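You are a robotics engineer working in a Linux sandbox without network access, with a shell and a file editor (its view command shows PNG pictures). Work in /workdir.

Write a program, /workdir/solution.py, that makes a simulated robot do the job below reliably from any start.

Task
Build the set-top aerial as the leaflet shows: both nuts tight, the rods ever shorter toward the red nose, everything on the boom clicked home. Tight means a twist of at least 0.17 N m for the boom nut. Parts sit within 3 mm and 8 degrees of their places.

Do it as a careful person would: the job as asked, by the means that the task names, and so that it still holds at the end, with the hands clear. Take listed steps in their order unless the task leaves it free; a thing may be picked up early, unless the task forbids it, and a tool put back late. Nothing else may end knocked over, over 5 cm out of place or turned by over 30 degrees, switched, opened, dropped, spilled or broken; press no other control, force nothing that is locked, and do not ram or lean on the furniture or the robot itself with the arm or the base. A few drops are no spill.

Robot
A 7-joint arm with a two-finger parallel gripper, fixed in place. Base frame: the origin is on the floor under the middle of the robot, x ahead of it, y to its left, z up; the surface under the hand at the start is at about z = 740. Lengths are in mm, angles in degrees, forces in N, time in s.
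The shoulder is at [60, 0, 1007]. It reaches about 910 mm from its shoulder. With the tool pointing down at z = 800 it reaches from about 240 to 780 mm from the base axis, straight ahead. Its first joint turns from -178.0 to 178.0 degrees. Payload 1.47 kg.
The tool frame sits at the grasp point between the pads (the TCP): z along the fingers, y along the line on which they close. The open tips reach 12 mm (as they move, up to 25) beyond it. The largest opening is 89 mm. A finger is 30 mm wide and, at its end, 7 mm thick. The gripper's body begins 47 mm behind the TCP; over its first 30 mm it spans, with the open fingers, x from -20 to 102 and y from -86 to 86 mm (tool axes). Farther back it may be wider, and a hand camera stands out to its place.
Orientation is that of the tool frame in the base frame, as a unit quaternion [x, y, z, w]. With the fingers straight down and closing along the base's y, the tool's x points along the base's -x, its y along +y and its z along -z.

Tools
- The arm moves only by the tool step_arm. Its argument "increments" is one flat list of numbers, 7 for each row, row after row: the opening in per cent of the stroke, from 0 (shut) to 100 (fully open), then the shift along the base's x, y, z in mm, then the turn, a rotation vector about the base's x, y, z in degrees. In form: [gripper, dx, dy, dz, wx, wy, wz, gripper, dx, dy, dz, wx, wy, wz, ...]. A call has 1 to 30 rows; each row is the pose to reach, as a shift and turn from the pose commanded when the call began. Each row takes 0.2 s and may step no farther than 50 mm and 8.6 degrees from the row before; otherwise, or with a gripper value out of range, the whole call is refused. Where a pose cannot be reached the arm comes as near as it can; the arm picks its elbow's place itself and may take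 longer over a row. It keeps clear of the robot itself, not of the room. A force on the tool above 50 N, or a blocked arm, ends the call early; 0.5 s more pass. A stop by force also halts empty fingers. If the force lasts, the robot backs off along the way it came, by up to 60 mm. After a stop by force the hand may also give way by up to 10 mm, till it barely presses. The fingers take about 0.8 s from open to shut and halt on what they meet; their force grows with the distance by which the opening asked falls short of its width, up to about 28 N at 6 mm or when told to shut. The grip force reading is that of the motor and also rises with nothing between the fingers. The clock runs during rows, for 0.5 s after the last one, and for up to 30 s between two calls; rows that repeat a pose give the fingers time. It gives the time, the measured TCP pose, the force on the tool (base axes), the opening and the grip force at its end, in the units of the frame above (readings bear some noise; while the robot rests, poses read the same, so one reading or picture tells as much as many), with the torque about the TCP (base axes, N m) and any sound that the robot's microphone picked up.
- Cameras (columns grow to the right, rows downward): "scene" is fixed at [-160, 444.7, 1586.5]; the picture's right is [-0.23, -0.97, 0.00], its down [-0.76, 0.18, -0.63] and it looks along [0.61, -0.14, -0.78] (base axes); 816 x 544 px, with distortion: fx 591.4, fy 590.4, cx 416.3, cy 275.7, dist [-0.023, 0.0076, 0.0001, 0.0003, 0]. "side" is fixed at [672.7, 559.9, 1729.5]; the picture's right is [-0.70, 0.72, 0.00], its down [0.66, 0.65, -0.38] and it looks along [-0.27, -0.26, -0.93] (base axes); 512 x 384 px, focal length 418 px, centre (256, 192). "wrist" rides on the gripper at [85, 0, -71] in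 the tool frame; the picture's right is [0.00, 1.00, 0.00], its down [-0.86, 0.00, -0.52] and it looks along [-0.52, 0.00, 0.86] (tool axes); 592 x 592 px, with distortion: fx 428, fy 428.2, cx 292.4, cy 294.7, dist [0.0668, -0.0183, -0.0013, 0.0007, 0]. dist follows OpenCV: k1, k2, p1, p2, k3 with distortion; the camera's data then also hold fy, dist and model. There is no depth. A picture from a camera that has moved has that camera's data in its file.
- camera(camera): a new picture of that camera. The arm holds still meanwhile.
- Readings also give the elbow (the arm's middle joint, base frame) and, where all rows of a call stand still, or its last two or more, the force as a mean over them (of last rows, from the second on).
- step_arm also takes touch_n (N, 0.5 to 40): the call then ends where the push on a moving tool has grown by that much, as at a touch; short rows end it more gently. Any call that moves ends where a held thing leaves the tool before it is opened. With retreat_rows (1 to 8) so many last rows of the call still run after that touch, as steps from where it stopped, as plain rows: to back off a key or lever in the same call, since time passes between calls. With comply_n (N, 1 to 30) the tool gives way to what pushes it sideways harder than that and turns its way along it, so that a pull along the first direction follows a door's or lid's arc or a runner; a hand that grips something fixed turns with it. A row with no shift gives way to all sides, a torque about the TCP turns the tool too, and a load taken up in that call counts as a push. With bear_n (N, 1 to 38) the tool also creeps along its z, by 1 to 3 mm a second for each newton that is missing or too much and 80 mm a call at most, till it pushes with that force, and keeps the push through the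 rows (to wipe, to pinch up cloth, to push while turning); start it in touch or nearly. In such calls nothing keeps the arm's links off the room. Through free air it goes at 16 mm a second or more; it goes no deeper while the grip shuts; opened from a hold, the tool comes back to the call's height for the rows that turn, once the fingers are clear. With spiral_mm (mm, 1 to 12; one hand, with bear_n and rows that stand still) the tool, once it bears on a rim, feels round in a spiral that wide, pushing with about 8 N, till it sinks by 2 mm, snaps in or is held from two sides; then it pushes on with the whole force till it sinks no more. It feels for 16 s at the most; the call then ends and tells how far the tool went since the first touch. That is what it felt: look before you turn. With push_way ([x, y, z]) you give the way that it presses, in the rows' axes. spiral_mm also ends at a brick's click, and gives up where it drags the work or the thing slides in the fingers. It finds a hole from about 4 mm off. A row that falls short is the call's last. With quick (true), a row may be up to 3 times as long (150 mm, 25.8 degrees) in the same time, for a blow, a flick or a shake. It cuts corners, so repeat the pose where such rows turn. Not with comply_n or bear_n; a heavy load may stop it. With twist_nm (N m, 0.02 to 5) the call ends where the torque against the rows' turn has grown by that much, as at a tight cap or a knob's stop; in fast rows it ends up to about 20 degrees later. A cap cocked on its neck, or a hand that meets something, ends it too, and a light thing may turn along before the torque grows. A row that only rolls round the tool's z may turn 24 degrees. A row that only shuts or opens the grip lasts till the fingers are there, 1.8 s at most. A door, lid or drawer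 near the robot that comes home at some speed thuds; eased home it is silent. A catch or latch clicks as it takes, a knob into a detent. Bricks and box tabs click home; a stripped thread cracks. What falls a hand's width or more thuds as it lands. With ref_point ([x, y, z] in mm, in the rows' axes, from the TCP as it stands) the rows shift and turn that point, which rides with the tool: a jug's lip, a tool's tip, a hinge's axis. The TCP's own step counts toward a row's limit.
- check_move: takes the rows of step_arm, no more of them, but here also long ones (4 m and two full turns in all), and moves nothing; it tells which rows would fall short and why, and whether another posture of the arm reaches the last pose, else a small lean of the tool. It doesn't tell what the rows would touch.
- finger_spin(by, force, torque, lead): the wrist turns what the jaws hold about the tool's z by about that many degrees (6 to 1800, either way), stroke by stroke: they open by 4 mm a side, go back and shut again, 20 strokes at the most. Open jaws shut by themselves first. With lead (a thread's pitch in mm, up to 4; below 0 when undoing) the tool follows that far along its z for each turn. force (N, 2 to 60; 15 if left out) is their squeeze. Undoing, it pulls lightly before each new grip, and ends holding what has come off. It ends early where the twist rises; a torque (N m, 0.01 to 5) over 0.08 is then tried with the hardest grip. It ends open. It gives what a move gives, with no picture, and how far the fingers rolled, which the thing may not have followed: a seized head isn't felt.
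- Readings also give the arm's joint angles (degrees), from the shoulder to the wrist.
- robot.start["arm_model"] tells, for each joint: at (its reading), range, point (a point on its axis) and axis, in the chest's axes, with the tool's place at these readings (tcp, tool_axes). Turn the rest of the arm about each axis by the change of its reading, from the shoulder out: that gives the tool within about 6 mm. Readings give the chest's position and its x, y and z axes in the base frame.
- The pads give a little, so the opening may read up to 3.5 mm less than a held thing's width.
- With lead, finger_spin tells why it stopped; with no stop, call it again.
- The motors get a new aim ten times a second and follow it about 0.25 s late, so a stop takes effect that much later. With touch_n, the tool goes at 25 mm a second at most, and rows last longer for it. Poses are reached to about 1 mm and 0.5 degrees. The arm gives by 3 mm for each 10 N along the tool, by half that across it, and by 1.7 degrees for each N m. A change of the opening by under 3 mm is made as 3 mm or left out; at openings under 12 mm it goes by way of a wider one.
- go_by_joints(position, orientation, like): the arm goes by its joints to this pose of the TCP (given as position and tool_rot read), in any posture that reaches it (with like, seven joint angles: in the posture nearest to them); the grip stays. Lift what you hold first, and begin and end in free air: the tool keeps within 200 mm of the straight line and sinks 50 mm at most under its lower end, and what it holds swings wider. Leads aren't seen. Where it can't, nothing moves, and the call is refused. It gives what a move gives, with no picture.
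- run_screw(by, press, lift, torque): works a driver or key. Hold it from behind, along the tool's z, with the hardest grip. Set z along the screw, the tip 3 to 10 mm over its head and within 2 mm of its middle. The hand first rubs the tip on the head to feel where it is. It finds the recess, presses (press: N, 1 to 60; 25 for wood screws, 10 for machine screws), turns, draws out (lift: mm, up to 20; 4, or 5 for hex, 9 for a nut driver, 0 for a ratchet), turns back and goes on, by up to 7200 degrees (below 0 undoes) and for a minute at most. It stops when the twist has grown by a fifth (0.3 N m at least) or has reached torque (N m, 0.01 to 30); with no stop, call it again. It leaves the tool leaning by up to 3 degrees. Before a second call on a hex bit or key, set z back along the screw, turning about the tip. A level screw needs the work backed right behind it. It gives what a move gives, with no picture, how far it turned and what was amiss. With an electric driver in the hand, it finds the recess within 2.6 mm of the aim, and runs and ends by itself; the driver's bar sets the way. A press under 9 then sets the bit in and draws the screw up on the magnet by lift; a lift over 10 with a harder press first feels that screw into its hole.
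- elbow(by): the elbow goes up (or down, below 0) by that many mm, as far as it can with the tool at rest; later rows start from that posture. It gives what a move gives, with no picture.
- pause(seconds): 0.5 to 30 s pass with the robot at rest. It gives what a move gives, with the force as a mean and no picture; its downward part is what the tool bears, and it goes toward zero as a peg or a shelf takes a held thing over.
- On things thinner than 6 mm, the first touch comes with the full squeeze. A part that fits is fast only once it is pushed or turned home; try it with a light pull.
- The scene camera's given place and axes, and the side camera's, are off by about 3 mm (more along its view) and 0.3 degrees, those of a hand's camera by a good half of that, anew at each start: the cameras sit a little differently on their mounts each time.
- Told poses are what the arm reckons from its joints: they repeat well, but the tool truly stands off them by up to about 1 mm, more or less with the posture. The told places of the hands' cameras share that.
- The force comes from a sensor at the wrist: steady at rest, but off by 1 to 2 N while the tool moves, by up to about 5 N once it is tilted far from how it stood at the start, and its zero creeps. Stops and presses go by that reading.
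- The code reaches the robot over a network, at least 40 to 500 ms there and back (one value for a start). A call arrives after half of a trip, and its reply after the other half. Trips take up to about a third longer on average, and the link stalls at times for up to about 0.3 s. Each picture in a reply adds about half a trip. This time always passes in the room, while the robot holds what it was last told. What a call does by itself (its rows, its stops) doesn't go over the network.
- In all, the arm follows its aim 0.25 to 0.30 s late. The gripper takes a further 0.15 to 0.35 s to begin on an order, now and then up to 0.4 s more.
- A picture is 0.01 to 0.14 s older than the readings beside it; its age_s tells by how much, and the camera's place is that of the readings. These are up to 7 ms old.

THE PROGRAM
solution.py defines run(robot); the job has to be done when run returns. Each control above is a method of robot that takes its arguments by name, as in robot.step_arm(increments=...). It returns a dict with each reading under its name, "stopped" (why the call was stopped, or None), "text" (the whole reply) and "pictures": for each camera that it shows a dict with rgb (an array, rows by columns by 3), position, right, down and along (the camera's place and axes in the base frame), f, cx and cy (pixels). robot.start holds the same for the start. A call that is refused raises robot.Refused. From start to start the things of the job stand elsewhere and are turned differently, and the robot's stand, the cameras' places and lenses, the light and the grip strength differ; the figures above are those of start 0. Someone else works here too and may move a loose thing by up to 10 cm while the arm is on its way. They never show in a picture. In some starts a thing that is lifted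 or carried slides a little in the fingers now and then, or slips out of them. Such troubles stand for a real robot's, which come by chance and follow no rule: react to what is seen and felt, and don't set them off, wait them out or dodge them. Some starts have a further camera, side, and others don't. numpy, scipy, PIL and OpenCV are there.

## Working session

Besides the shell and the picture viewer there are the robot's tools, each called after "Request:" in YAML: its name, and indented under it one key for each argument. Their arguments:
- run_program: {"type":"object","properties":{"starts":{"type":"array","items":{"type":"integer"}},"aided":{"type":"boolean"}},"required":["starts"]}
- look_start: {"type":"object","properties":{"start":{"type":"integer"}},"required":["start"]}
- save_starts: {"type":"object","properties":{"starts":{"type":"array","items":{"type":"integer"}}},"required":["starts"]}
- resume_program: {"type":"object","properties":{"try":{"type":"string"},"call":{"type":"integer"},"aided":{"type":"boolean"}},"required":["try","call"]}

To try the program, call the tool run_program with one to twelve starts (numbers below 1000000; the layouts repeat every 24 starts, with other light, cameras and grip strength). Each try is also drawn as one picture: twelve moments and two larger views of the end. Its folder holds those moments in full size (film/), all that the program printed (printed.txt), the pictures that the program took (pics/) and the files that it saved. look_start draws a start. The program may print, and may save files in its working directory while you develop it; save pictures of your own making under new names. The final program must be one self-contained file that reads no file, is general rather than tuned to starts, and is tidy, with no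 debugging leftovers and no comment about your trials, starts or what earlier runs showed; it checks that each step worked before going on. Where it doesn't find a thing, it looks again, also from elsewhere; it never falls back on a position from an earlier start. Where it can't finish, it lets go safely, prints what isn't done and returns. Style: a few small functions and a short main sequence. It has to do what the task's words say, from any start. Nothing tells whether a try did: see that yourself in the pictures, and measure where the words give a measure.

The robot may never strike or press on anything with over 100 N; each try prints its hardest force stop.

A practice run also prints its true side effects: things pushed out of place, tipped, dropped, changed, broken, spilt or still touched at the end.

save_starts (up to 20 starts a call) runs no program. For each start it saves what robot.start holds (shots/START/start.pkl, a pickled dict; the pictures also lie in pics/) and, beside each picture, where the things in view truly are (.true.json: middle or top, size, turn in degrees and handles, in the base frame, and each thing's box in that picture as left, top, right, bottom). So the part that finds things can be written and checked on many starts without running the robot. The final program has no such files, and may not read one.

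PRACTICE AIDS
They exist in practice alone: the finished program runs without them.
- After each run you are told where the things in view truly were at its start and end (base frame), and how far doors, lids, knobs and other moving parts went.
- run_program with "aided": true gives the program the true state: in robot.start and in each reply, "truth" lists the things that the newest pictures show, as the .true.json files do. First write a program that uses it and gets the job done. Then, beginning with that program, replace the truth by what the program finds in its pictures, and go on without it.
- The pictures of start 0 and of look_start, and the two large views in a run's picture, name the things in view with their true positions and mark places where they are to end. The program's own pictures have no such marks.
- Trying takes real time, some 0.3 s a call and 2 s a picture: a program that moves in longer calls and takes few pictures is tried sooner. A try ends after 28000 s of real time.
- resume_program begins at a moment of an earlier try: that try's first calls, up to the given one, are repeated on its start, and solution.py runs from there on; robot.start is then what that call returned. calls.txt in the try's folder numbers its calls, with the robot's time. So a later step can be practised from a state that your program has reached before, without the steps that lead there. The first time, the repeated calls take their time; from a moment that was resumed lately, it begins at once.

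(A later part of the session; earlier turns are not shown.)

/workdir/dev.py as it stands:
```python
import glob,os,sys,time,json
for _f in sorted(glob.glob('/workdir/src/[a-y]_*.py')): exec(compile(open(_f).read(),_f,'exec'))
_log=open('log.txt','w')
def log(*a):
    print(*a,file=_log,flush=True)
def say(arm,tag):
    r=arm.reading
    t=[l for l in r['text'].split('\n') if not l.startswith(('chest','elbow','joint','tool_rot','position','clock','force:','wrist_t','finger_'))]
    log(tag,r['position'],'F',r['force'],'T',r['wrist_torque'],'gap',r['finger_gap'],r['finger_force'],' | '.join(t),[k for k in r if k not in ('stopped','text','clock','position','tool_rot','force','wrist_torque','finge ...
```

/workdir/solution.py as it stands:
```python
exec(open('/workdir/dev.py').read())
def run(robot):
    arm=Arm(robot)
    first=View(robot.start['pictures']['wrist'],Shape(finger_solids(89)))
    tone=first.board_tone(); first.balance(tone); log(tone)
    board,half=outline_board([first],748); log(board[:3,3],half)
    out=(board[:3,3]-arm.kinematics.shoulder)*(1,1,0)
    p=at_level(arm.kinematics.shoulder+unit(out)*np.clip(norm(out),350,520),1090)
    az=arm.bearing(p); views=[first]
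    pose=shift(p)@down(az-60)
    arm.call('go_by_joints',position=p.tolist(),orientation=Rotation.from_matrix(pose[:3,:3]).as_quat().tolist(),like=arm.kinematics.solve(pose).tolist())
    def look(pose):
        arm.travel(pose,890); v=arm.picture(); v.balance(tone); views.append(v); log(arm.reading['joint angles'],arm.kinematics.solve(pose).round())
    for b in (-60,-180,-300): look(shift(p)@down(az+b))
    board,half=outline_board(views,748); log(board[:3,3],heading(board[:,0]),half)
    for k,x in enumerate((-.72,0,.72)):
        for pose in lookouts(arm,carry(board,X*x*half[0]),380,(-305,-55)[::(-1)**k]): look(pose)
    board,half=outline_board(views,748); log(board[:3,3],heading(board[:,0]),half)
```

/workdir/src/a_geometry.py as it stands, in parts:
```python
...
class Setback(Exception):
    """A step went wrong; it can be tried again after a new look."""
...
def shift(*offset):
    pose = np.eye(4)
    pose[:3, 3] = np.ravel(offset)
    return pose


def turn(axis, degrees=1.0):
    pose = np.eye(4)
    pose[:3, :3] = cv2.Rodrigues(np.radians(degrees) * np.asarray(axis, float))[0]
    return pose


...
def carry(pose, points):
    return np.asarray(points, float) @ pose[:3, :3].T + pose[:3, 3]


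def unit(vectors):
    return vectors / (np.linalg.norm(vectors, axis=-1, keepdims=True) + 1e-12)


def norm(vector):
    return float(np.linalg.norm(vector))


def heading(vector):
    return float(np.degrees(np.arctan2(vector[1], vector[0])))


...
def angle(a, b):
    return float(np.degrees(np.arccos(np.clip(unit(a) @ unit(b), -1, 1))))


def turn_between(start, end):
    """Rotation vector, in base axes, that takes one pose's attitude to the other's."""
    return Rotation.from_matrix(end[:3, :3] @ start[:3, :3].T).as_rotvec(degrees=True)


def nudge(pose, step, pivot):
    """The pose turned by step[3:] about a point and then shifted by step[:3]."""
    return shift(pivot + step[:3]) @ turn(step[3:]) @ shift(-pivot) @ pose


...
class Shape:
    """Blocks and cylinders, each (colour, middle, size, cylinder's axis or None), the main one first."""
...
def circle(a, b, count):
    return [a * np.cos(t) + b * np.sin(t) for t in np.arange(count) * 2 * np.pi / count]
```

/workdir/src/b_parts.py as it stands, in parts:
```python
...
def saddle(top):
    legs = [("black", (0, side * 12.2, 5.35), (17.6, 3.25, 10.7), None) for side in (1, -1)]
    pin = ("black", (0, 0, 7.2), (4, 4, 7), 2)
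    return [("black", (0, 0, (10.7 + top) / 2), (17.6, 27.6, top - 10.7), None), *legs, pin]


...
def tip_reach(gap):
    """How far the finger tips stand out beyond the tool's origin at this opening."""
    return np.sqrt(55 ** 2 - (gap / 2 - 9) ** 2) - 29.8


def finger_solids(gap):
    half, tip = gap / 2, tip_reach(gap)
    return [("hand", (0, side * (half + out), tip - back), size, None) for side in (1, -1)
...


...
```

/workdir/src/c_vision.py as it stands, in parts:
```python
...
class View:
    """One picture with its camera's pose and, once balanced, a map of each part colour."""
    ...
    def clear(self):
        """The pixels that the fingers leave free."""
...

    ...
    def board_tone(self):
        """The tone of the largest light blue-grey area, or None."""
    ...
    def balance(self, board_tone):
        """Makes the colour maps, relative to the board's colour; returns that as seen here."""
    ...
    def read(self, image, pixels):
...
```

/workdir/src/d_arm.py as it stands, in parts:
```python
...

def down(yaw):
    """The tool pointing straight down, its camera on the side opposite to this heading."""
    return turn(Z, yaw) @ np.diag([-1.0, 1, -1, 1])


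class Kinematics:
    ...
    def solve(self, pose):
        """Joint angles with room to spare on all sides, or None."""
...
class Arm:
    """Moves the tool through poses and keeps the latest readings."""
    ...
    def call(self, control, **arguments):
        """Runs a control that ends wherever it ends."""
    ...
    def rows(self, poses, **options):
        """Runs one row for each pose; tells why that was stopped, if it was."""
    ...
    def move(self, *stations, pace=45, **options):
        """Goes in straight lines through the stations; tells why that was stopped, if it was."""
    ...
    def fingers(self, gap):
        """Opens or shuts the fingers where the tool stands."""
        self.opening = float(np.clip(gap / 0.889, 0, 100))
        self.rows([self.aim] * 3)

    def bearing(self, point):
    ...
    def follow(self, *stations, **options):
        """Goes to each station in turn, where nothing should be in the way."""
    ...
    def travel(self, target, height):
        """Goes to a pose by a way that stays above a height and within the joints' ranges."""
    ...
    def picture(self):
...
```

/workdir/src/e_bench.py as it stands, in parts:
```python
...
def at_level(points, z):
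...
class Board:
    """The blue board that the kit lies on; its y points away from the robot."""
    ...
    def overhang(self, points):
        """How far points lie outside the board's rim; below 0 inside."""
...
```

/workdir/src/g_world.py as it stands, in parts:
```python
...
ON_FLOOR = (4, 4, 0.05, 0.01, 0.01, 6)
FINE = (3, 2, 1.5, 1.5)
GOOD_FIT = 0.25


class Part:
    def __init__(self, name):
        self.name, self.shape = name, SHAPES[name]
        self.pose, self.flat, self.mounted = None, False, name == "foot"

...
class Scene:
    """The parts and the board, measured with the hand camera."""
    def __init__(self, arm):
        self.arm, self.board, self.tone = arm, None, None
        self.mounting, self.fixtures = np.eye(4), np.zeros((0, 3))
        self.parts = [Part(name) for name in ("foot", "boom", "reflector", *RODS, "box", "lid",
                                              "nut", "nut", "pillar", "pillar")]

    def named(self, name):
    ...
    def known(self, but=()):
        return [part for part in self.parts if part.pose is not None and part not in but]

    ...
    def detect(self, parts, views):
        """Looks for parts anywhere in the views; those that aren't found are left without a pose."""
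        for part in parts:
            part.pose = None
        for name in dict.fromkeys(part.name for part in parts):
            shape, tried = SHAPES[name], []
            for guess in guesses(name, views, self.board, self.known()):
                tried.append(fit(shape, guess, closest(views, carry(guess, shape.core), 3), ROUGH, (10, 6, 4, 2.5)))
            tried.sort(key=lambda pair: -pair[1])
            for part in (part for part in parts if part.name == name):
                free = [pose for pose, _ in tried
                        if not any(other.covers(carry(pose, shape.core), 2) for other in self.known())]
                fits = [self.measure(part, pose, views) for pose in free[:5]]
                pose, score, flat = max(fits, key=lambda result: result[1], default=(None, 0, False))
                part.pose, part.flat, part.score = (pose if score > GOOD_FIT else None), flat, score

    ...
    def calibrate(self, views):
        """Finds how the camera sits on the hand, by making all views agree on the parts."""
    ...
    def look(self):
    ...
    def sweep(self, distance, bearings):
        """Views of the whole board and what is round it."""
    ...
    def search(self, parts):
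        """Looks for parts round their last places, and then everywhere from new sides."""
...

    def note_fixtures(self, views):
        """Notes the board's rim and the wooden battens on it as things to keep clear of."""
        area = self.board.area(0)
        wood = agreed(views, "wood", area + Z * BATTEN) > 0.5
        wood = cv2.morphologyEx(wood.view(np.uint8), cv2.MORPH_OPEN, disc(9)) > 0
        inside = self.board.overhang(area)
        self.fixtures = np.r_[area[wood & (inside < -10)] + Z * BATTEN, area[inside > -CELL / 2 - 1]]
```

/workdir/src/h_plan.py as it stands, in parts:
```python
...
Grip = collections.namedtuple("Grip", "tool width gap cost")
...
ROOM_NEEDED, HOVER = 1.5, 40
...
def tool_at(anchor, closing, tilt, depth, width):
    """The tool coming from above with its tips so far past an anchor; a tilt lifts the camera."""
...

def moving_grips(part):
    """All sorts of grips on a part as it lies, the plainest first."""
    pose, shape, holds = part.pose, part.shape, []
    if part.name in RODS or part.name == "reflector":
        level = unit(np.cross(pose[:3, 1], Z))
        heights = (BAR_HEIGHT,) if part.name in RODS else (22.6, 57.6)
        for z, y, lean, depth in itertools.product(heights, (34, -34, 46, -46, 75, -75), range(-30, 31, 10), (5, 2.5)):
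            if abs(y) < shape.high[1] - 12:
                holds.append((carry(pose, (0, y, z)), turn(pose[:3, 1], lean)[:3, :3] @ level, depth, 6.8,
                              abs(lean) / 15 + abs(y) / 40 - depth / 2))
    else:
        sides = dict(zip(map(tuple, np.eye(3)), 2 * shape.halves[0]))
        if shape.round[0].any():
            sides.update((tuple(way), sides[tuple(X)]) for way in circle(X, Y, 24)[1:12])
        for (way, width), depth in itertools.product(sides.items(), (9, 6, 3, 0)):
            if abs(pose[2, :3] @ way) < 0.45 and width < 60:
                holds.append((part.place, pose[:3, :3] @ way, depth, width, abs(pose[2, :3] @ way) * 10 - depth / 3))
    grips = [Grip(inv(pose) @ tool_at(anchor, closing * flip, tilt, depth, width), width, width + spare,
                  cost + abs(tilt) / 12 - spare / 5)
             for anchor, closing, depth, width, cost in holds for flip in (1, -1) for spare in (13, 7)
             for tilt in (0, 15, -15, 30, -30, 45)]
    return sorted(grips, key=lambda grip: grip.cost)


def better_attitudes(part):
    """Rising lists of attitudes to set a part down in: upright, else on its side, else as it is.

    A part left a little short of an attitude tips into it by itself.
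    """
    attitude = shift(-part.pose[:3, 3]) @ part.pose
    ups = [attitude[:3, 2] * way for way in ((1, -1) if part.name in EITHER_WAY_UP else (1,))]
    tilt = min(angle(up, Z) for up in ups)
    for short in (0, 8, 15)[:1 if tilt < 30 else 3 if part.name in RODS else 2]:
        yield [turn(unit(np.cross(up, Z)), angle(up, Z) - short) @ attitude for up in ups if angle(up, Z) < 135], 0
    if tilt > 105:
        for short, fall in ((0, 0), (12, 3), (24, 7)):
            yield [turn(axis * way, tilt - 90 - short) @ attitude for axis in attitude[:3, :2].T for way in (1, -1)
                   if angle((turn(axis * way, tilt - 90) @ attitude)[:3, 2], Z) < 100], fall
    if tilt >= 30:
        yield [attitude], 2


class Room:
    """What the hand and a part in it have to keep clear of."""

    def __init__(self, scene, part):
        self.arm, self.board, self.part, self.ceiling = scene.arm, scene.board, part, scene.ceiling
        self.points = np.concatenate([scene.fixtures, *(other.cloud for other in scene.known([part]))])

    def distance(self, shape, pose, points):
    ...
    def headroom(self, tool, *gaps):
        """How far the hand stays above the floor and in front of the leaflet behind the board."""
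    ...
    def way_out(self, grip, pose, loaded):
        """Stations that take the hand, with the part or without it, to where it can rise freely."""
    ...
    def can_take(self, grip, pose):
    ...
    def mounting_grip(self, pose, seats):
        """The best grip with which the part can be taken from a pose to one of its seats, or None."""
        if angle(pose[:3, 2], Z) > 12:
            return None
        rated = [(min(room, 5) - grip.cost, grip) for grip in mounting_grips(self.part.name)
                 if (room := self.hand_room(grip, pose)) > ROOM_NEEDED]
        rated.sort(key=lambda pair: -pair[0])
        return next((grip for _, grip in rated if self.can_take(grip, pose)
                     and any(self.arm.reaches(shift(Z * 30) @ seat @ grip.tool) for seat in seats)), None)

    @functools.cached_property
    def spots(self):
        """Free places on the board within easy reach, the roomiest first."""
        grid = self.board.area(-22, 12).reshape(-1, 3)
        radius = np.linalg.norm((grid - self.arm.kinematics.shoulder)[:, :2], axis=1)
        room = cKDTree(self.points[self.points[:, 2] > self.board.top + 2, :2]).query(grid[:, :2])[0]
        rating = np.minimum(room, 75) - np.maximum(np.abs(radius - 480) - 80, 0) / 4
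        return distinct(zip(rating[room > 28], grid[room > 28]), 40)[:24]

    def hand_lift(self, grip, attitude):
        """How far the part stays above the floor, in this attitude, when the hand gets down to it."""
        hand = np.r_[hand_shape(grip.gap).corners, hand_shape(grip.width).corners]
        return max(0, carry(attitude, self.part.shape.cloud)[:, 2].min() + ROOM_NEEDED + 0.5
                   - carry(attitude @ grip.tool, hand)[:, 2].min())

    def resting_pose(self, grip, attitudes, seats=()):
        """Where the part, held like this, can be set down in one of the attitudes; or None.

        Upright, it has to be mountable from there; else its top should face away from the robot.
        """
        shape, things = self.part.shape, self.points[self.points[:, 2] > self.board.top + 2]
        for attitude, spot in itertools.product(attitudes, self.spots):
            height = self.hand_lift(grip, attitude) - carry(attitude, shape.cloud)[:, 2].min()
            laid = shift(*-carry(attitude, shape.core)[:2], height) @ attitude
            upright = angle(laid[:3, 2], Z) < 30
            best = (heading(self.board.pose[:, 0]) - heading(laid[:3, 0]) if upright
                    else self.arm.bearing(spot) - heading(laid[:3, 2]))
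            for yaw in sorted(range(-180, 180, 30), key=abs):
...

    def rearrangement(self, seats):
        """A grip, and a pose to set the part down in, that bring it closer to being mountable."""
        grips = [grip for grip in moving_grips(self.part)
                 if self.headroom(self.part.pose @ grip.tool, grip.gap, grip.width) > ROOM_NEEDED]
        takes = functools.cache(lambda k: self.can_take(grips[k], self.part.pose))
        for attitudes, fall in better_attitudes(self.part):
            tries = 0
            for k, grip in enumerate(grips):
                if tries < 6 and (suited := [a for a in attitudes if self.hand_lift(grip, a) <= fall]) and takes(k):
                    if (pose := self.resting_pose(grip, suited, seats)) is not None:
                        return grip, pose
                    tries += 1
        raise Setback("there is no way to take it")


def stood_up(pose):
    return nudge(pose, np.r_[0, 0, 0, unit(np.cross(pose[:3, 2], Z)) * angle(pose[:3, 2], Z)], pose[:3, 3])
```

```bash
cd /workdir && python - <<'EOF'
s=open('src/h_plan.py').read()
a=s.index("def moving_grips("); b=s.index("def better_attitudes(")
s=s[:a]+'''def bar_holds(part):
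    """Anchor, closing way, depth, width and cost of the holds on a bar beside its saddle."""
    pose, end = part.pose, part.shape.high[1] - 14
    level = unit(np.cross(pose[:3, 1], Z))
    heights = (BAR_HEIGHT,) if part.name in RODS else (22.6, 57.6)
    for z, y, side, lean, depth in itertools.product(heights, {34, 46, min(70, end), end}, (1, -1),
                                                     range(-30, 31, 10), (5, 3, 1.5)):
        yield (carry(pose, (0, side * y, z)), turn(pose[:3, 1], lean)[:3, :3] @ level, depth, 6.8,
               abs(lean) / 15 + y / 40 + 5 / depth)


def face_holds(part):
    """The same for the holds across a part's body."""
    shape, pose = part.shape, part.pose
    body = shape.corners[np.abs(shape.corners[:, 1]) < 18]
    low, high = body.min(0), body.max(0)
    for way in [Z, *(circle(X, Y, 24)[:12] if shape.round[0].any() else (X, Y))]:
        width, slant = (high - low)[np.abs(way).argmax()], abs(pose[2, :3] @ way)
        anchor = carry(pose, shape.core + way * (way @ ((low + high) / 2 - shape.core)))
        if slant < 0.55 and width < 65:
            yield from ((anchor, pose[:3, :3] @ way, depth, width, slant * 6 + 10 / (depth + 3)) for depth in (9, 6, 3, 0))


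def moving_grips(part):
    """All sorts of grips on a part as it lies, the plainest first."""
    holds = [*face_holds(part), *(bar_holds(part) if part.shape.high[1] > 50 else ())]
    grips = [Grip(inv(part.pose) @ tool_at(anchor, closing * flip, tilt, depth, width), width, width + spare,
                  cost + abs(tilt) / 12 - spare / 5)
             for anchor, closing, depth, width, cost in holds for flip in (1, -1) for spare in (13, 7)
             for tilt in (0, 15, -15, 30, -30, 45)]
    return sorted(grips, key=lambda grip: grip.cost)


'''+s[b:]
s=s.replace('''    def __init__(self, scene, part):
        self.arm, self.board, self.part, self.ceiling = scene.arm, scene.board, part, scene.ceiling
        self.points = np.concatenate([scene.fixtures, *(other.cloud for other in scene.known([part]))])
''','''    def __init__(self, scene, part, to_come=()):
        self.arm, self.board, self.part, self.ceiling = scene.arm, scene.board, part, scene.ceiling
        self.points = np.concatenate([scene.fixtures, *to_come, *(other.cloud for other in scene.known([part]))])
''')
s=s.replace("rating = np.minimum(room, 75) - np.maximum(np.abs(radius - 480) - 80, 0) / 4","rating = (np.minimum(room, 65) + np.minimum(-self.board.overhang(grid), 55)\n                  - np.maximum(np.abs(radius - 500) - 100, 0) / 3)")
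a=s.index("    def rearrangement("); b=s.index("def stood_up(")
s=s[:a]+'''    @functools.cached_property
    def grips(self):
        return [grip for grip in moving_grips(self.part)
                if self.headroom(self.part.pose @ grip.tool, grip.gap, grip.width) > ROOM_NEEDED]

    def hems_in(self):
        return not any(self.can_take(grip, self.part.pose) for grip in self.grips)

    def rearrangement(self, seats, later):
        """A grip, and a pose to set the part down in, that bring it closer to being mountable."""
        takes = functools.cache(lambda k: self.can_take(self.grips[k], self.part.pose))
        for attitudes, fall in better_attitudes(self.part):
            suited = ((k, [a for a in attitudes if self.hand_lift(grip, a) <= fall]) for k, grip in enumerate(self.grips))
            for k, choice in itertools.islice(((k, choice) for k, choice in suited if choice and takes(k)), 6):
                if (pose := later.resting_pose(self.grips[k], choice, seats)) is not None:
                    return self.grips[k], pose
        raise Setback("there is no way to take it")


'''+s[b:]
open('src/h_plan.py','w').write(s)

s=open('src/g_world.py').read()
s=s.replace("    def note_fixtures(",'''    def refresh(self, part, view):
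        """Measures a part anew from close by; the rest of the aerial goes with a mounted part."""
        slack = (3, 3, 0.4, 0.05, 0.05, 3) if part.flat else (3, 3, 1, 2, 2, 3)
        pose, score = fit(part.shape, part.pose, [view], slack, CLOSE, self.near(part.place, [part]) + self.held())
        moved = norm(carry(pose, part.shape.core) - part.place)
        NOTE("refresh", part.name, round(score, 2), (carry(pose, part.shape.core) - part.place).round(2), turn_between(part.pose, pose).round(2))
        if score < GOOD_FIT or moved > 6:
            part.doubted = True
            raise Setback(f"the {part.name} is not where it was")
        change = pose @ inv(part.pose)
        for other in self.known():
            if other is part or (part.mounted and other.mounted):
                other.pose = change @ other.pose

    def held(self):
        return [self.in_hand] if self.in_hand else []

    def measure_hold(self, hold, view):
        """Where the held part is in the tool's frame; it may have slid in the fingers."""
        tool, shape = view.told @ inv(CAMERA), self.in_hand.shape
        firm, slid = (fit(shape, tool @ hold, [view], slack, reaches, axes=tool) for slack, reaches in (
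            ((1.5, 1, 0.7, 0.1, 0.3, 0.1), CLOSE), ((6, 1, 6, 0.3, 12, 0.3), (24, 16, *CLOSE))))
        apart = np.abs(carry(firm[0], shape.corners) - carry(slid[0], shape.corners)).max()
        pose, score = slid if apart > 1.5 and slid[1] > firm[1] + 0.03 else firm
        NOTE("hold", self.in_hand.name, *((round(r[1], 2), (inv(tool) @ r[0] - hold)[:3, 3].round(2), turn_between(hold, inv(tool) @ r[0]).round(1)) for r in (firm, slid)))
        if score < GOOD_FIT:
            raise Setback("it does not sit in the fingers as it should")
        self.in_hand.pose = pose
        return inv(tool) @ pose

    def note_fixtures(''')
s=s.replace("FINE = (3, 2, 1.5, 1.5)\n","FINE = (3, 2, 1.5, 1.5)\nCLOSE = (12, 8, 5, 3, 2.5, 2, 2)\n")
s=s.replace('self.pose, self.flat, self.mounted = None, False, name == "foot"','self.pose, self.flat, self.doubted, self.mounted = None, False, False, name == "foot"')
s=s.replace("self.arm, self.board, self.tone = arm, None, None","self.arm, self.board, self.tone, self.in_hand = arm, None, None, None")
s=s.replace("if part.pose is not None and part not in but]","if part.pose is not None and part not in (*but, self.in_hand)]")
s=s.replace("            part.pose = None\n        for name","            part.pose, part.doubted = None, False\n        for name")
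s=s.rstrip('\n')+'''

    def find_board(self):
        """Finds the board from the first picture and a look round from high above it."""
        arm, shoulder = self.arm, self.arm.kinematics.shoulder
        views, place = [View(arm.robot.start["pictures"]["wrist"], Shape(finger_solids(arm.gap)))], arm.pose[:3, 3]
        self.tone = views[0].board_tone()
        if self.tone is not None:
            views[0].balance(self.tone)
            with contextlib.suppress(Setback):
                place = Board(views, TABLE).pose[:3, 3]
        out = (place - shoulder) * (1, 1, 0)
        place = at_level(shoulder + unit(out) * np.clip(norm(out), 350, 520), TABLE + 350)
        poses = [shift(place) @ down(arm.bearing(place) + bearing) for bearing in (-60, -180, -300)]
        with contextlib.suppress(arm.robot.Refused):
            arm.call("go_by_joints", position=place.tolist(), like=arm.kinematics.solve(poses[0]).tolist(),
                     orientation=Rotation.from_matrix(poses[0][:3, :3]).as_quat().tolist())
        for pose in poses:
            arm.travel(pose, TABLE + 200)
            views.append(arm.picture())
        tones = [tone for view in views if (tone := view.board_tone()) is not None]
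        if not tones:
            raise Setback("the board is not in sight")
        self.tone = np.median(tones, 0)
        for view in views:
            view.balance(self.tone)
        self.board = Board(views, TABLE + BOARD_THICKNESS)
        return views

    def feel_board(self):
        """Touches a bare spot of the board to learn its height."""
        arm, spot = self.arm, Room(self, None).spots[0]
        pose = shift(spot + Z * tip_reach(20)) @ down(arm.bearing(spot) - 180)
        arm.opening = opening(20)
        arm.travel(shift(Z * 12) @ pose, self.ceiling)
        arm.move(shift(Z * -12) @ pose, pace=2, touch_n=3)
        rise = arm.pose[2, 3] - pose[2, 3]
        NOTE("board", rise)
        arm.follow(shift(Z * 20) @ arm.aim)
        if abs(rise) < 4:
            self.board.top += rise
            for part in self.known():
                part.pose = shift(Z * rise) @ part.pose

    def survey(self):
        """Finds the board and the parts, and calibrates the camera on them."""
        views = self.find_board()
        for _ in range(2):
            length = self.board.half[0]
            views += self.sweep(380, (-305, -55))
            self.board = Board(views, self.board.top)
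            if self.board.half[0] < length + 25:
                break
        self.detect(self.parts, views)
        self.note_fixtures(views)
        self.feel_board()
        self.calibrate(views)
        self.detect([part for part in self.parts if not part.flat], views)
        if missing := [part for part in self.parts if part.pose is None]:
            self.search(missing)


'''
open('src/g_world.py','w').write(s)
s=open('src/d_arm.py').read()
s=s.replace("self.opening = float(np.clip(gap / 0.889, 0, 100))","self.opening = opening(gap)").replace("def down(yaw):",'''def opening(gap):
    """A gap between the fingers in per cent of their stroke."""
    return float(np.clip(gap / 0.889, 0, 100))


def down(yaw):''')
open('src/d_arm.py','w').write(s)
EOF
cat > src/i_work.py <<'EOF'
# ---------------------------------------------------------------- building

Step = collections.namedtuple("Step", "name base seat entry")
Step.__doc__ = "A part, what it goes on, its pose there, and how far above that it first meets its guide."
SADDLE_SEAT = BOOM_TOP - 10.7
STEPS = [
    *(Step("pillar", "foot", shift(x, 0, PLATE_TOP), STUD_TOP - PLATE_TOP) for x in STUDS),
    Step("boom", "foot", shift(0, 0, PLATE_TOP + PILLAR_TOP), STUD_TOP - PLATE_TOP - PILLAR_TOP),
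    *(Step("nut", "boom", shift(x, 0, BOOM_TOP), STUD_TOP - PLATE_TOP - PILLAR_TOP - BOOM_TOP) for x in STUDS),
    Step("box", "boom", shift(SEATS["box"], 0, SADDLE_SEAT), 10.7),
    Step("lid", "box", shift(0, 0, 26.1), 6.6),
    *(Step(name, "boom", shift(SEATS[name], 0, SADDLE_SEAT), 10.7) for name in ("reflector", *RODS)),
]
THREAD_PITCH, NUT_TORQUE = 2.0, 0.35


class Builder:
    """Takes parts, moves them and mounts them."""

    def __init__(self, robot):
        self.arm = Arm(robot)
        self.scene = Scene(self.arm)
        self.grip = self.hold = None

    def base_of(self, step):
        return self.scene.named(step.base)[0]

    def seats(self, step):
        """The poses that a part may have when mounted."""
        yaws = {"boom": (0,), "pillar": range(0, 360, 15), "nut": range(0, 360, 15)}.get(step.name, (0, 180))
        return [step.seat @ turn(Z, yaw) for yaw in yaws]

    def locate(self, name):
        """A loose part of this name, looked for anew if its place is in doubt."""
        scene = self.scene
        loose = [part for part in scene.named(name) if not part.mounted]
        if doubted := [part for part in loose if part.doubted or part.pose is None]:
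            scene.search(doubted)
        if not (found := [part for part in loose if part.pose is not None]):
            raise Setback("it is nowhere to be seen")
        return found

    def take(self, part, grip):
        """Looks at a part from close by, grips it and lifts it clear."""
        arm, scene = self.arm, self.scene
        hover, top = Room(scene, part).way_out(grip, part.pose, False)
        arm.opening = opening(grip.gap)
        arm.travel(top, scene.ceiling)
        arm.follow(hover)
        try:
            scene.refresh(part, scene.look())
            tool = part.pose @ grip.tool
            arm.follow(tool @ shift(0, 0, 20 - HOVER), pace=12, touch_n=5)
            arm.move(tool, pace=4, touch_n=4)
            if norm(arm.pose[:3, 3] - tool[:3, 3]) > 2:
                raise Setback("the fingers met something")
            arm.fingers(0)
            NOTE("gripped", part.name, arm.gap, grip.width, (arm.pose - tool)[:3, 3].round(1))
            if not -4 < arm.gap - grip.width < 3:
                raise Setback("the fingers missed it")
        except Setback:
            part.doubted = True
            arm.fingers(grip.gap)
            arm.move(hover, top, pace=20)
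            raise
        way = Room(scene, part).way_out(grip, part.pose, True) or [shift(Z * 5) @ tool]
        miss = carry(inv(arm.pose), tool[:3, 3]) * (1, 0, 1)
        self.grip, self.hold, scene.in_hand = grip, shift(miss) @ inv(grip.tool), part
        self.attitude = shift(-part.pose[:3, 3]) @ part.pose
        arm.load = carry(self.hold, part.shape.corners)
        arm.follow(*way, pace=15)
        if arm.move(shift(Z * 25) @ arm.aim, pace=5, touch_n=6):
            raise Setback("it caught on something")

    def let_go(self, gap):
        arm, part = self.arm, self.scene.in_hand
        part.pose = arm.pose @ self.hold
        arm.fingers(gap)
        self.scene.in_hand, arm.load = None, np.zeros((0, 3))

    def set_down(self, pose):
        """Lowers the held part onto the board and draws the hand away."""
        arm, scene, part = self.arm, self.scene, self.scene.in_hand
        room, tool = Room(scene, part), pose @ self.grip.tool
        near, aside = room.way_out(self.grip, pose, True)
        arm.travel(shift(Z * 30) @ aside, scene.ceiling)
        for station in (aside, near, shift(Z * -1.5) @ tool):
            if arm.move(station, pace=4, touch_n=3):
                break
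        NOTE("set down", part.name, (arm.pose - tool)[:3, 3].round(1), arm.reading["stopped"])
        if arm.pose[2, 3] > tool[2, 3] + 10:
            scene.fixtures = np.r_[scene.fixtures, carry(arm.pose @ self.hold, part.shape.cloud)]
            raise Setback("something is in the way")
        self.let_go(self.grip.gap)
        arm.follow(*room.way_out(self.grip, pose, False), pace=10)
        part.flat = angle(pose[:3, 2], Z) < 30
        part.doubted = angle(pose[:3, 2], Z) > 3 or norm(part.pose[:3, 3] - pose[:3, 3]) > 4
        part.pose = part.pose if part.doubted else shift(Z * (scene.board.top - pose[2, 3])) @ stood_up(pose)

    def rearrange(self, part, seats, to_come=()):
        """Moves a part that can't be mounted from where it lies, and rights it if it can."""
        grip, pose = Room(self.scene, part).rearrangement(seats, Room(self.scene, part, to_come))
        NOTE("rearrange", part.name, round(angle(part.pose[:3, 2], Z)), round(angle(pose[:3, 2], Z)), "lean", round(angle((part.pose @ grip.tool)[:3, 2], -Z)), round(angle((pose @ grip.tool)[:3, 2], -Z)), grip[1:], grip.tool[:3, 3].round(), carry(inv(self.scene.board.pose), pose[:3, 3]).round())
        self.take(part, grip)
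        self.set_down(pose)

    def recover(self):
        """After a setback: notes where a part fell, or puts down the one that is still held."""
        arm, scene, part = self.arm, self.scene, self.scene.in_hand
        for _ in range(3):
            if not scene.in_hand:
                return
            arm.rows([arm.pose] * 4)
            if arm.gap < self.grip.width - 5:
                self.let_go(30)
                part.pose, part.doubted = shift(Z * (scene.board.top - part.place[2])) @ part.pose, True
                return
            with contextlib.suppress(Setback):
                self.grip = self.grip._replace(tool=inv(self.hold))
                if (pose := Room(scene, part).resting_pose(self.grip, [self.attitude])) is not None:
                    self.set_down(pose)

    def line_up(self, step, seat):
        """Measures the held part and its base in one picture; gives the tool's pose at the seat."""
        arm, scene, base = self.arm, self.scene, self.base_of(step)
        for _ in range(3):
            view = scene.look()
            self.hold = scene.measure_hold(self.hold, view)
            scene.refresh(base, view)
            home = base.pose @ seat @ inv(self.hold)
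            above = shift(Z * (step.entry + SIGHT)) @ home
            if norm(above[:3, 3] - arm.pose[:3, 3]) < 3 and norm(turn_between(arm.pose, above)) < 1.5:
                break
            arm.follow(above)
        return home

    def lower(self, step, home, feel):
        """Lowers the held part over its guide; tells how far it stays above its seat."""
        arm, entry = self.arm, shift(Z * (step.entry + 3)) @ home
        arm.follow(entry, pace=5, touch_n=4)
        miss = np.r_[entry[:2, 3] - arm.pose[:2, 3], 0, turn_between(arm.pose, entry)]
        NOTE("miss", miss.round(2))
        if norm(miss) > 0.5:
            arm.move(nudge(arm.aim, 0.7 * miss, arm.aim[:3, 3]))
        for trial in range(3):
            arm.move(shift(Z * (home[2, 3] - 3 - arm.aim[2, 3])) @ arm.aim, pace=3, touch_n=3)
            left = arm.pose[2, 3] - home[2, 3]
            NOTE("lowered", step.name, round(left, 1), (arm.pose - home)[:2, 3].round(2), arm.force)
            if left < feel:
                break
            if trial == 1:
                arm.rows([arm.aim] * 5, bear_n=8, spiral_mm=3)
                NOTE("spiral", arm.reading["stopped"], arm.reading.get("the tool went since the first touch"))
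                arm.move(arm.pose)
        return left

    def press_home(self, rest):
        """Presses straight down till the part snaps in; tells whether it is fast."""
        arm = self.arm
        arm.sounds.clear()
        for _ in range(12):
            push = arm.force - rest
            if {"snap", "click"} & set(arm.sounds) or push[2] > 30:
                break
            arm.rows([shift(0.3 * push[0], 0.3 * push[1], -3) @ arm.aim] * 2)
        NOTE("pressed", arm.sounds, push.round(1), arm.pose[:3, 3])
        arm.move(arm.pose, pace=4)
        if {"snap", "click"} & set(arm.sounds):
            return True
        return self.holds_fast(rest)

    def holds_fast(self, rest):
        """Tries the held part with a light pull."""
        arm, start = self.arm, self.arm.pose
        while arm.aim[2, 3] < start[2, 3] + 4 and (arm.force - rest)[2] > -2.5:
            arm.rows([shift(Z) @ arm.aim] * 2)
        fast = (arm.force - rest)[2] < -2.5 and arm.pose[2, 3] < start[2, 3] + 1.5
        NOTE("pull", fast, arm.force - rest, arm.pose[2, 3] - start[2, 3])
        arm.move(start)
        return fast

    def start_thread(self, rest):
        """Turns the nut most of a turn onto its stud; tells whether the thread has caught."""
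        arm, start = self.arm, self.arm.aim
        stud = (arm.pose @ self.hold)[:3, 3]
        arm.move(*(nudge(start, np.r_[0, 0, -1 - THREAD_PITCH * degrees / 360, 0, 0, -degrees], stud)
                   for degrees in range(0, 281, 40)), twist_nm=0.25)
        NOTE("thread", arm.reading["stopped"], arm.force, arm.pose[:3, 3] - start[:3, 3])
        arm.move(arm.pose)
        return self.holds_fast(rest)

    def tighten(self, nut):
        """Spins a nut down its stud till the twist rises."""
        arm = self.arm
        for _ in range(5):
            arm.follow(shift(nut.pose[:3, 3] + Z * (6 + tip_reach(24))) @ down(heading(-arm.pose[:3, 0])), pace=4, touch_n=5)
            reading = arm.call("finger_spin", by=900, force=15, torque=NUT_TORQUE, lead=0.1)
            NOTE("spin", reading["fingers rolled"], reading["stopped"], reading["position"], arm.sounds)
            if "twist" in (reading["stopped"] or ""):
                return
        raise Setback("the nut does not get tight")

    def mount(self, step, part, grip):
        """Brings a part to its seat and fastens it there."""
        arm, scene, base = self.arm, self.scene, self.base_of(step)
        self.take(part, grip)
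        wrist = -135 if step.name == "nut" else 0
        joints = [arm.kinematics.solve(shift(Z * 30) @ base.pose @ seat @ grip.tool) for seat in self.seats(step)]
        seat = self.seats(step)[np.argmin([999 if q is None else abs(q[6] - wrist) for q in joints])]
        arm.travel(shift(Z * (step.entry + SIGHT)) @ base.pose @ seat @ inv(self.hold), scene.ceiling)
        for _ in range(4):
            home, rest = self.line_up(step, seat), arm.force
            if step.name == "nut":
                done = self.lower(step, home, step.entry - 1.2) < step.entry - 1.2 and self.start_thread(rest)
            else:
                done = self.lower(step, home, 2.5) < 2.5 and (step.base == "foot" or self.press_home(rest))
            if done:
                break
            arm.follow(shift(Z * (home[2, 3] + step.entry + SIGHT - arm.aim[2, 3])) @ arm.aim, pace=8)
            arm.travel(shift(Z * (step.entry + SIGHT)) @ home, 0)
        else:
            raise Setback("it does not go on")
        NOTE("home", step.name, (arm.pose - home)[:3, 3].round(2))
        self.let_go(grip.width + (3.5 if step.name in RODS else 9))
        part.pose, part.mounted, part.flat = base.pose @ seat, True, True
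        if step.name == "nut":
            self.tighten(part)
        arm.follow(shift(Z * HOVER) @ arm.aim, pace=10)
        view = scene.look()
        pose, score = fit(part.shape, part.pose, [view], (2, 2, 3, 1, 3, 3), CLOSE, scene.near(part.place, [part]))
        NOTE("check", step.name, round(score, 2), (pose - part.pose)[:3, 3].round(2), turn_between(part.pose, pose).round(1), arm.sounds)

    def carry_out(self, step):
        """Does one step of the leaflet, with new tries after setbacks."""
        for _ in range(12):
            try:
                parts = self.locate(step.name)
                seats = [self.base_of(step).pose @ seat for seat in self.seats(step)]
                for part in parts:
                    if grip := Room(self.scene, part).mounting_grip(part.pose, seats):
                        return self.mount(step, part, grip)
                self.rearrange(parts[0], seats)
            except Setback as setback:
                trouble = setback
                NOTE("SETBACK", step.name, setback, self.arm.reading["stopped"])
                self.recover()
        raise Setback(f"the {step.name} could not be mounted")


SIGHT = 24


def run(robot):
    builder = Builder(robot)
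    builder.scene.survey()
    foot = builder.scene.named("foot")[0]
    if foot.pose[:3, 0] @ builder.scene.board.pose[:3, 0] < 0:
        foot.pose = foot.pose @ turn(Z, 180)
    HOOK(builder)
    for step in STEPS:
        builder.carry_out(step)
EOF
cat >> dev.py <<'EOF'
import pickle
_B=[None]; _T=time.time()
def NOTE(*a):
    b=_B[0]
    log(f"[{b.arm.reading['clock'] if b else 0:.0f}|{_N[0]}]",*a)
_N=[0]
def _count(robot):
    class R:
        start=robot.start; Refused=robot.Refused
        def __getattr__(s,k):
            f=getattr(robot,k)
            def g(**kw):
                _N[0]+=1; return f(**kw)
            return g
    return R()
def HOOK(b):
    _B[0]=b; S=b.scene
    log('he',S.mounting[:3,3].round(2),turn_between(np.eye(4),S.mounting).round(2),'top',S.board.top,S.board.half,len(S.fixtures))
    log(' '.join(f"{p.name}:{p.score:.2f}{'' if p.flat else '*'}/{angle(p.pose[:3,2],Z):.0f}" if p.pose is not None else p.name+':NONE' for p in S.parts))
    pickle.dump(dict(parts=[(p.name,p.pose,p.flat) for p in S.parts],board=S.board.__dict__,fixtures=S.fixtures,mounting=S.mounting,tone=S.tone),open('scene.pkl','wb'))
_run=run
def run(robot):
    try: _run(_count(robot))
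    except Exception:
        import traceback; log(traceback.format_exc())
    log('real',time.time()-_T)
EOF
echo "exec(open('/workdir/dev.py').read())" > solution.py
```

```text
(no output)
```

Request:
run_program:
  starts: [48]
  aided: true

```text
start 48: the program ran to its end; ended at 935 s after 428 calls; force stops 0; side effects: none; picture: runs/013_start48/film.png
truly, at the start (base frame, mm): aerial boom middle [358.0, 275.0, 763.0], turned -45.0 degrees; boom pillar middle [261.0, 426.0, 768.0], turned 43.0 degrees; boom pillar middle [324.0, 404.0, 768.0], turned 44.0 degrees; boom nut middle [642.0, 367.0, 754.0], turned -160.0 degrees; boom nut middle [438.0, 264.0, 754.0], turned -132.0 degrees; aerial rod middle [647.0, 209.0, 760.0], turned -45.0 degrees; aerial rod middle [306.0, 550.0, 760.0], turned -45.0 degrees; aerial rod middle [701.0, 155.0, 760.0], turned -45.0 degrees; aerial rod middle [252.0, 603.0, 760.0], turned -45.0 degrees; aerial rod middle [594.0, 242.0, 757.0], turned -57.0 degrees; aerial rod middle [225.0, 630.0, 760.0], turned -45.0 degrees; aerial rod middle [279.0, 576.0, 760.0], turned -45.0 degrees; aerial rod middle [674.0, 182.0, 760.0], turned -45.0 degrees; twin-rod reflector middle [505.0, 499.0, 779.0], turned 45.0 degrees; terminal box middle [307.0, 493.0, 760.0], turned -138.0 degrees; terminal box lid middle [433.0, 317.0, 755.0], turned -45.0 degrees
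truly, at the end (base frame, mm): aerial boom middle [472.0, 398.0, 809.0], turned -45.0 degrees; boom pillar middle [392.0, 478.0, 782.0], turned 39.0 degrees; boom pillar middle [549.0, 321.0, 782.0], turned 55.0 degrees; boom nut middle [343.0, 340.0, 754.0], turned -180.0 degrees; boom nut middle [392.0, 478.0, 822.0], turned -81.0 degrees; aerial rod middle [647.0, 209.0, 760.0], turned -45.0 degrees; aerial rod middle [306.0, 550.0, 760.0], turned -45.0 degrees; aerial rod middle [701.0, 155.0, 760.0], turned -45.0 degrees; aerial rod middle [252.0, 603.0, 760.0], turned -45.0 degrees; aerial rod middle [597.0, 245.0, 757.0], turned -55.0 degrees; aerial rod middle [226.0, 630.0, 760.0], turned -45.0 degrees; aerial rod middle [279.0, 577.0, 760.0], turned -45.0 degrees; aerial rod middle [674.0, 182.0, 760.0], turned -45.0 degrees; twin-rod reflector middle [506.0, 499.0, 779.0], turned 45.0 degrees; terminal box middle [306.0, 492.0, 760.0], turned -138.0 degrees; terminal box lid middle [424.0, 305.0, 755.0], turned -40.0 degrees
```

```bash
cd /workdir; sed 's/array//g; s/np.float64//g' runs/013_start48/log.txt | cut -c1-220 | head -150
```

```text
[0|45] board 0.30909166052992987
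he [ 1.24 -1.2   0.85] [-0.1  -0.04  0.09] top 748.3090916605299 [360.62445068 164.40232849] 768
foot:0.48/0 boom:0.54/0 reflector:0.62/0 rod 260:0.68/0 rod 240:0.62/0 rod 220:0.69/0 rod 200:0.64/0 rod 180:0.61/90 rod 160:0.64/0 rod 140:0.65/0 rod 120:0.65/0 box:0.55/90 lid:0.76/0 nut:0.83*/128 nut:0.66/0 pillar:0.6
[134|50] refresh pillar 0.88 [-0.01 -0.08  0.03] [-0.   -0.   -0.02]
[139|53] gripped pillar 20.1 20 [-0.3 -0.1 -0.2]
[148|60] hold pillar (0.58, ([-0.79, -0.22,  0.01]), ([-0., -0., -0.])) (0.69, ([-1.45, -0.2 ,  1.12]), ([-0. ,  0.9,  0. ]))
[148|60] refresh foot 0.46 [ 0.15  0.08 -0.05] [-0.   -0.   -0.01]
[150|61] miss [-0.96  0.85  0.   -0.24 -0.03  0.19]
[152|63] lowered pillar 67.1 [-0.44 -0.15] [-0.5 -0.4  0. ]
[153|64] lowered pillar 67.8 [-0.04  0.35] [-0.5 -0.4  0.7]
[160|65] spiral stopped in row 5: it sank and bears again, or is held from two sides; the commanded pose is now the measured one [-0.9, -1.1, -67.4]
[161|66] lowered pillar 0.5 [-0.84 -0.55] [-0.7 -0.4  0.7]
[161|66] home pillar [-0.84 -0.55  0.51]
[164|69] check pillar 0.96 [-0.04  0.04  0.82] [-0.2  0.  -0. ] []
[169|73] refresh pillar 0.97 [-0.09  0.13  0.02] [-0.   -0.   -0.07]
[174|76] gripped pillar 20.1 20 [ 0.  -0.   0.1]
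[180|81] hold pillar (0.58, ([-0.55, -0.16,  0.12]), ([ 0., -0., -0.])) (0.63, ([-1.31, -0.2 ,  1.42]), ([-0. ,  1.4,  0. ]))
[180|81] refresh foot 0.53 [-0.23 -0.01 -0.05] [0.   0.   0.05]
[181|83] hold pillar (0.64, ([-0.04, -0.01,  0.07]), ([-0., -0., -0.])) (0.64, ([-0.12, -0.  ,  0.18]), ([-0.,  0., -0.]))
[181|83] refresh foot 0.53 [ 0.06 -0.07 -0.06] [ 0.    0.   -0.01]
[184|84] miss [0.04 0.26 0.   0.07 0.19 0.06]
[185|85] lowered pillar 67.1 [-0.44 -0.06] [-0.7 -0.1  0.7]
[186|86] lowered pillar 67.1 [-0.44 -0.06] [-0.7 -0.2  0.4]
[194|87] spiral stopped in row 5: it sank and bears again, or is held from two sides; the commanded pose is now the measured one [-2.5, -2.0, -67.9]
[195|88] lowered pillar -1.0 [-2.64 -1.36] [-0.9 -0.6  0.5]
[195|88] home pillar [-2.64 -1.36 -1.04]
[198|91] check pillar 0.97 [ 0.19 -0.1   0.61] [-0.2  0.1  0. ] []
[205|95] refresh boom 0.93 [-0.1   0.29  0.09] [-0.   -0.   -0.07]
[211|98] gripped boom 20.1 20 [ 0.3  0.4 -0.3]
[216|102] SETBACK boom the hand was stopped on its way stopped in row 5: the held thing left the tool; the commanded pose is now the measured one
[246|118] refresh boom 0.41 [0.21 0.3  0.1 ] [ 0.18  0.09 -0.04]
[252|121] gripped boom 14.8 20 [ 1.  -0.6  0.8]
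[255|123] SETBACK boom the fingers missed it None
[283|137] refresh boom 0.92 [-0.29 -0.25  0.36] [-0.01 -0.01 -0.07]
[288|140] gripped boom 20.1 20 [0.  0.4 0.1]
[296|147] hold boom (0.75, ([ 0.46, -0.18, -0.21]), ([-0. , -0.1,  0. ])) (0.87, ([ 0.86, -0.14, -0.6 ]), ([-0. ,  0.1,  0.1]))
[296|147] refresh foot 0.84 [ 0.02  0.02 -0.02] [ 0.    0.   -0.21]
[298|148] miss [ 0.16 -0.26  0.    0.3   0.06  0.04]
[299|149] lowered boom 27.6 [-0.66  0.36] [-0.6 -0.4 -1.4]
[302|150] lowered boom 1.4 [ 0.14 -0.34] [-0.5  0.  -1. ]
[302|150] home boom [ 0.14 -0.34  1.36]
[305|153] check boom 0.88 [0.6  0.34 1.14] [-0.  -0.  -0.1] []
[309|156] refresh nut 0.82 [0.01 0.07 0.  ] [ 0.   -0.   -0.03]
[315|160] SETBACK nut the fingers met something None
[340|171] refresh nut 0.82 [-0.46 -0.27 -0.  ] [ 0.   -0.   -0.03]
[345|174] gripped nut 24.0 24 [-0.4  0.4 -0.2]
[355|181] hold nut (0.82, ([-0.39, -0.27, -0.09]), ([0., 0., 0.])) (0.8, ([ 0.13, -0.26, -0.53]), ([0. , 0.9, 0. ]))
[355|181] refresh boom 0.91 [0.68 0.17 0.26] [ 0.    0.   -0.11]
[357|182] miss [-0.28 -0.07  0.   -0.14  0.22  0.17]
[358|183] lowered nut 14.0 [ 0.08 -0.13] [-0.7 -0.7  0.1]
[359|184] lowered nut 14.1 [ 0.18 -0.03] [-0.7 -0.6  0.1]
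[363|185] spiral stopped in row 5: it sank and bears again, or is held from two sides; the commanded pose is now the measured one [-0.8, -0.9, -8.8]
[364|186] lowered nut 5.2 [-0.72 -0.93] [ 0.1 -0.6 -0.2]
[373|188] thread None [-3.4 -0.4  3.3] [-0.3  0.3 -1. ]
[376|191] pull True [ 0.8  1.3 -5. ] 0.0
[377|192] home nut [-1.02 -0.43  4.19]
[440|195] spin 900.0 None [391.9, 478.4, 845.9] []
[502|197] spin 900.0 None [392.3, 478.8, 846.0] []
[528|199] spin 122.0 the twist at the wrist rose to the torque asked for [391.8, 478.4, 846.7] []
[530|201] check nut 0.77 [-0.78 -0.44  0.1 ] [ 0.  -0.4 -0.1] []
[530|201] rearrange nut 128 90 lean 2 38 ((25.0), (38.0), (0.904531683048821)) [-20.   0.  -7.] [ -54. -114.  761.]
[535|204] refresh nut 0.18 [-1.27 -0.94  0.13] [0.04 0.01 0.11]
[537|205] SETBACK nut the nut is not where it was None
[559|215] rearrange nut 179 102 lean 15 62 ((25.0), (38.0), (2.0572314248789714)) [  0.   7. -16.] [ -59. -107.  766.]
[566|218] refresh nut 0.88 [-0.18  0.15 -0.06] [ 0.01  0.05 -0.01]
[571|221] gripped nut 24.5 25.0 [-0.4  0.4  0.2]
[584|228] set down nut [ 0.1  0.6 -1.6] None
[611|239] rearrange nut 179 102 lean 15 62 ((25.0), (38.0), (2.0391222249947893)) [  7.   0. -16.] [ -59. -107.  766.]
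[616|242] refresh nut 0.83 [-0.81  0.11  0.16] [0.25 0.05 0.02]
[621|245] gripped nut 0.0 25.0 [ 0.1  0.4 -0.3]
[624|247] SETBACK nut the fingers missed it None
[652|259] refresh nut 0.81 [-0.59 -0.3   0.01] [ 0.   -0.   -0.05]
[657|262] gripped nut 24.8 24 [-0.2  0.4 -0.3]
[666|269] hold nut (0.9, ([-0.77, -0.13, -0.04]), ([-0.,  0., -0.])) (0.9, ([-0.3 , -0.15, -0.39]), ([-0. ,  1.3,  0. ]))
[666|269] refresh boom 0.0 [ 0.05 -0.03  0.08] [-0.   -0.   -0.03]
[666|269] SETBACK nut the boom is not where it was None
[677|274] set down nut [-0.1 -0.2 -0.2] stopped in row 2: the force on the tool changed by as much as was asked; the commanded pose now lies on the row's line, as far along as the tool got
[684|280] refresh nut 0.82 [ 1.03  0.27 -0.02] [ 0.   -0.    0.01]
[689|283] gripped nut 24.8 24 [ 0.5 -0.2 -0. ]
[697|288] hold nut (0.89, ([-1.07, -0.16, -0.16]), ([-0.,  0.,  0.])) (0.89, ([-0.59, -0.19, -0.57]), ([-0.,  1.,  0.]))
[697|288] refresh boom 0.0 [ 0.16 -0.07  0.08] [-0.   -0.   -0.01]
[697|288] SETBACK nut the boom is not where it was None
[708|293] set down nut [ 0.3 -0.3  0.1] stopped in row 2: the force on the tool changed by as much as was asked; the commanded pose now lies on the row's line, as far along as the tool got
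[715|299] refresh nut 0.79 [ 1.71  0.01 -0.02] [ 0.   -0.    0.01]
[720|302] gripped nut 24.8 24 [ 0.3  0.5 -0.5]
[728|307] hold nut (0.9, ([-0.99, -0.1 , -0.04]), ([-0.,  0., -0.])) (0.9, ([-0.78, -0.11, -0.15]), ([-0. ,  0.9, -0. ]))
[728|307] refresh boom 0.0 [0.1  0.22 0.08] [-0.   -0.   -0.02]
[728|307] SETBACK nut the boom is not where it was None
[740|312] set down nut [-0.1 -0.1 -0.5] stopped in row 2: the force on the tool changed by as much as was asked; the commanded pose now lies on the row's line, as far along as the tool got
[746|318] refresh nut 0.78 [ 1.23  0.54 -0.04] [ 0.   -0.    0.07]
[752|321] gripped nut 24.8 24 [-0.3  0.3 -0.1]
[761|326] hold nut (0.9, ([-1.17, -0.15, -0.04]), ([-0.,  0.,  0.])) (0.91, ([-0.8 , -0.17, -0.26]), ([-0. ,  1.5,  0. ]))
[761|326] refresh boom 0.0 [ 0.02 -0.09  0.08] [-0.   -0.   -0.03]
[761|326] SETBACK nut the boom is not where it was None
[773|331] set down nut [ 0.1  0.1 -0.5] stopped in row 2: the force on the tool changed by as much as was asked; the commanded pose now lies on the row's line, as far along as the tool got
[780|337] refresh nut 0.8 [ 1.3   0.49 -0.02] [ 0.   -0.    0.01]
[785|340] gripped nut 24.8 24 [-0.4 -0.1  0.1]
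[793|345] hold nut (0.9, ([-1.15, -0.17, -0.05]), ([ 0.,  0., -0.])) (0.92, ([-1.  , -0.16, -0.11]), ([-0. ,  1.2,  0. ]))
[793|345] refresh boom 0.0 [ 0.39 -0.    0.07] [-0.   -0.   -0.01]
[793|345] SETBACK nut the boom is not where it was None
[804|350] set down nut [-0.7  0.6 -0.3] None
[811|356] refresh nut 0.79 [ 0.76  1.02 -0.04] [ 0.   -0.    0.07]
[816|359] gripped nut 24.0 24 [-0.4 -0.2  0.4]
[825|364] hold nut (0.8, ([-1.47, -0.28, -0.12]), ([0., 0., 0.])) (0.83, ([-1.59, -0.23,  0.1 ]), ([-0. ,  0.9,  0. ]))
[825|364] refresh boom 0.0 [-0.08  0.    0.08] [-0.   -0.    0.01]
[825|364] SETBACK nut the boom is not where it was None
[837|369] set down nut [-0.1  1.  -0.1] stopped in row 2: the force on the tool changed by as much as was asked; the commanded pose now lies on the row's line, as far along as the tool got
[844|375] refresh nut 0.85 [ 1.27  1.21 -0.03] [ 0.   -0.    0.01]
[850|378] gripped nut 23.1 24 [ 0.4 -0.6 -0.7]
[858|383] hold nut (0.9, ([-0.65, -0.22,  0.08]), ([-0.,  0., -0.])) (0.97, ([-0.38, -0.21, -0.02]), ([ 0. ,  1.8, -0. ]))
[858|383] refresh boom 0.0 [ 0.25 -0.01  0.07] [-0.   -0.   -0.01]
[858|383] SETBACK nut the boom is not where it was None
[869|388] set down nut [ 0.2 -1.  -1.7] None
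[875|394] refresh nut 0.82 [ 1.26 -0.61 -0.03] [ 0.   -0.    0.05]
[881|397] gripped nut 23.1 24 [-0.6 -0.2 -1.1]
[889|402] hold nut (0.95, ([-1.11, -0.23, -0.17]), ([-0.,  0., -0.])) (0.93, ([-0.54, -0.26, -0.66]), ([-0. ,  1.1,  0. ]))
[889|402] refresh boom 0.0 [0.15 0.08 0.07] [-0.   -0.   -0.03]
[889|402] SETBACK nut the boom is not where it was None
[900|407] set down nut [ 0.  -0.3 -2.4] None
[906|413] refresh nut 0.82 [ 1.09  0.4  -0.03] [ 0.   -0.    0.05]
[912|416] gripped nut 23.6 24 [ 0.1 -0.5 -1. ]
[920|421] hold nut (0.78, ([-1.13, -0.32, -0.16]), ([-0.,  0., -0.])) (0.84, ([-0.28, -0.31, -0.73]), ([-0. ,  2.2,  0. ]))
[920|421] refresh boom 0.0 [0.02 0.08 0.07] [-0.   -0.   -0.01]
[920|421] SETBACK nut the boom is not where it was None
[931|426] set down nut [ 0.2 -0.6  0. ] stopped in row 2: the force on the tool changed by as much as was asked; the commanded pose now lies on the row's line, as far along as the tool got
Traceback (most recent call last):
  File "<string>", line 32, in run
  File "/workdir/src/i_work.py", line 261, in run
    builder.carry_out(step)
    ~~~~~~~~~~~~~~~~~^^^^^^
  File "/workdir/src/i_work.py", line 247, in carry_out
    raise Setback(f"the {step.name} could not be mounted")
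<run_path>.Setback: the nut could not be mounted

real 500.38916182518005
```

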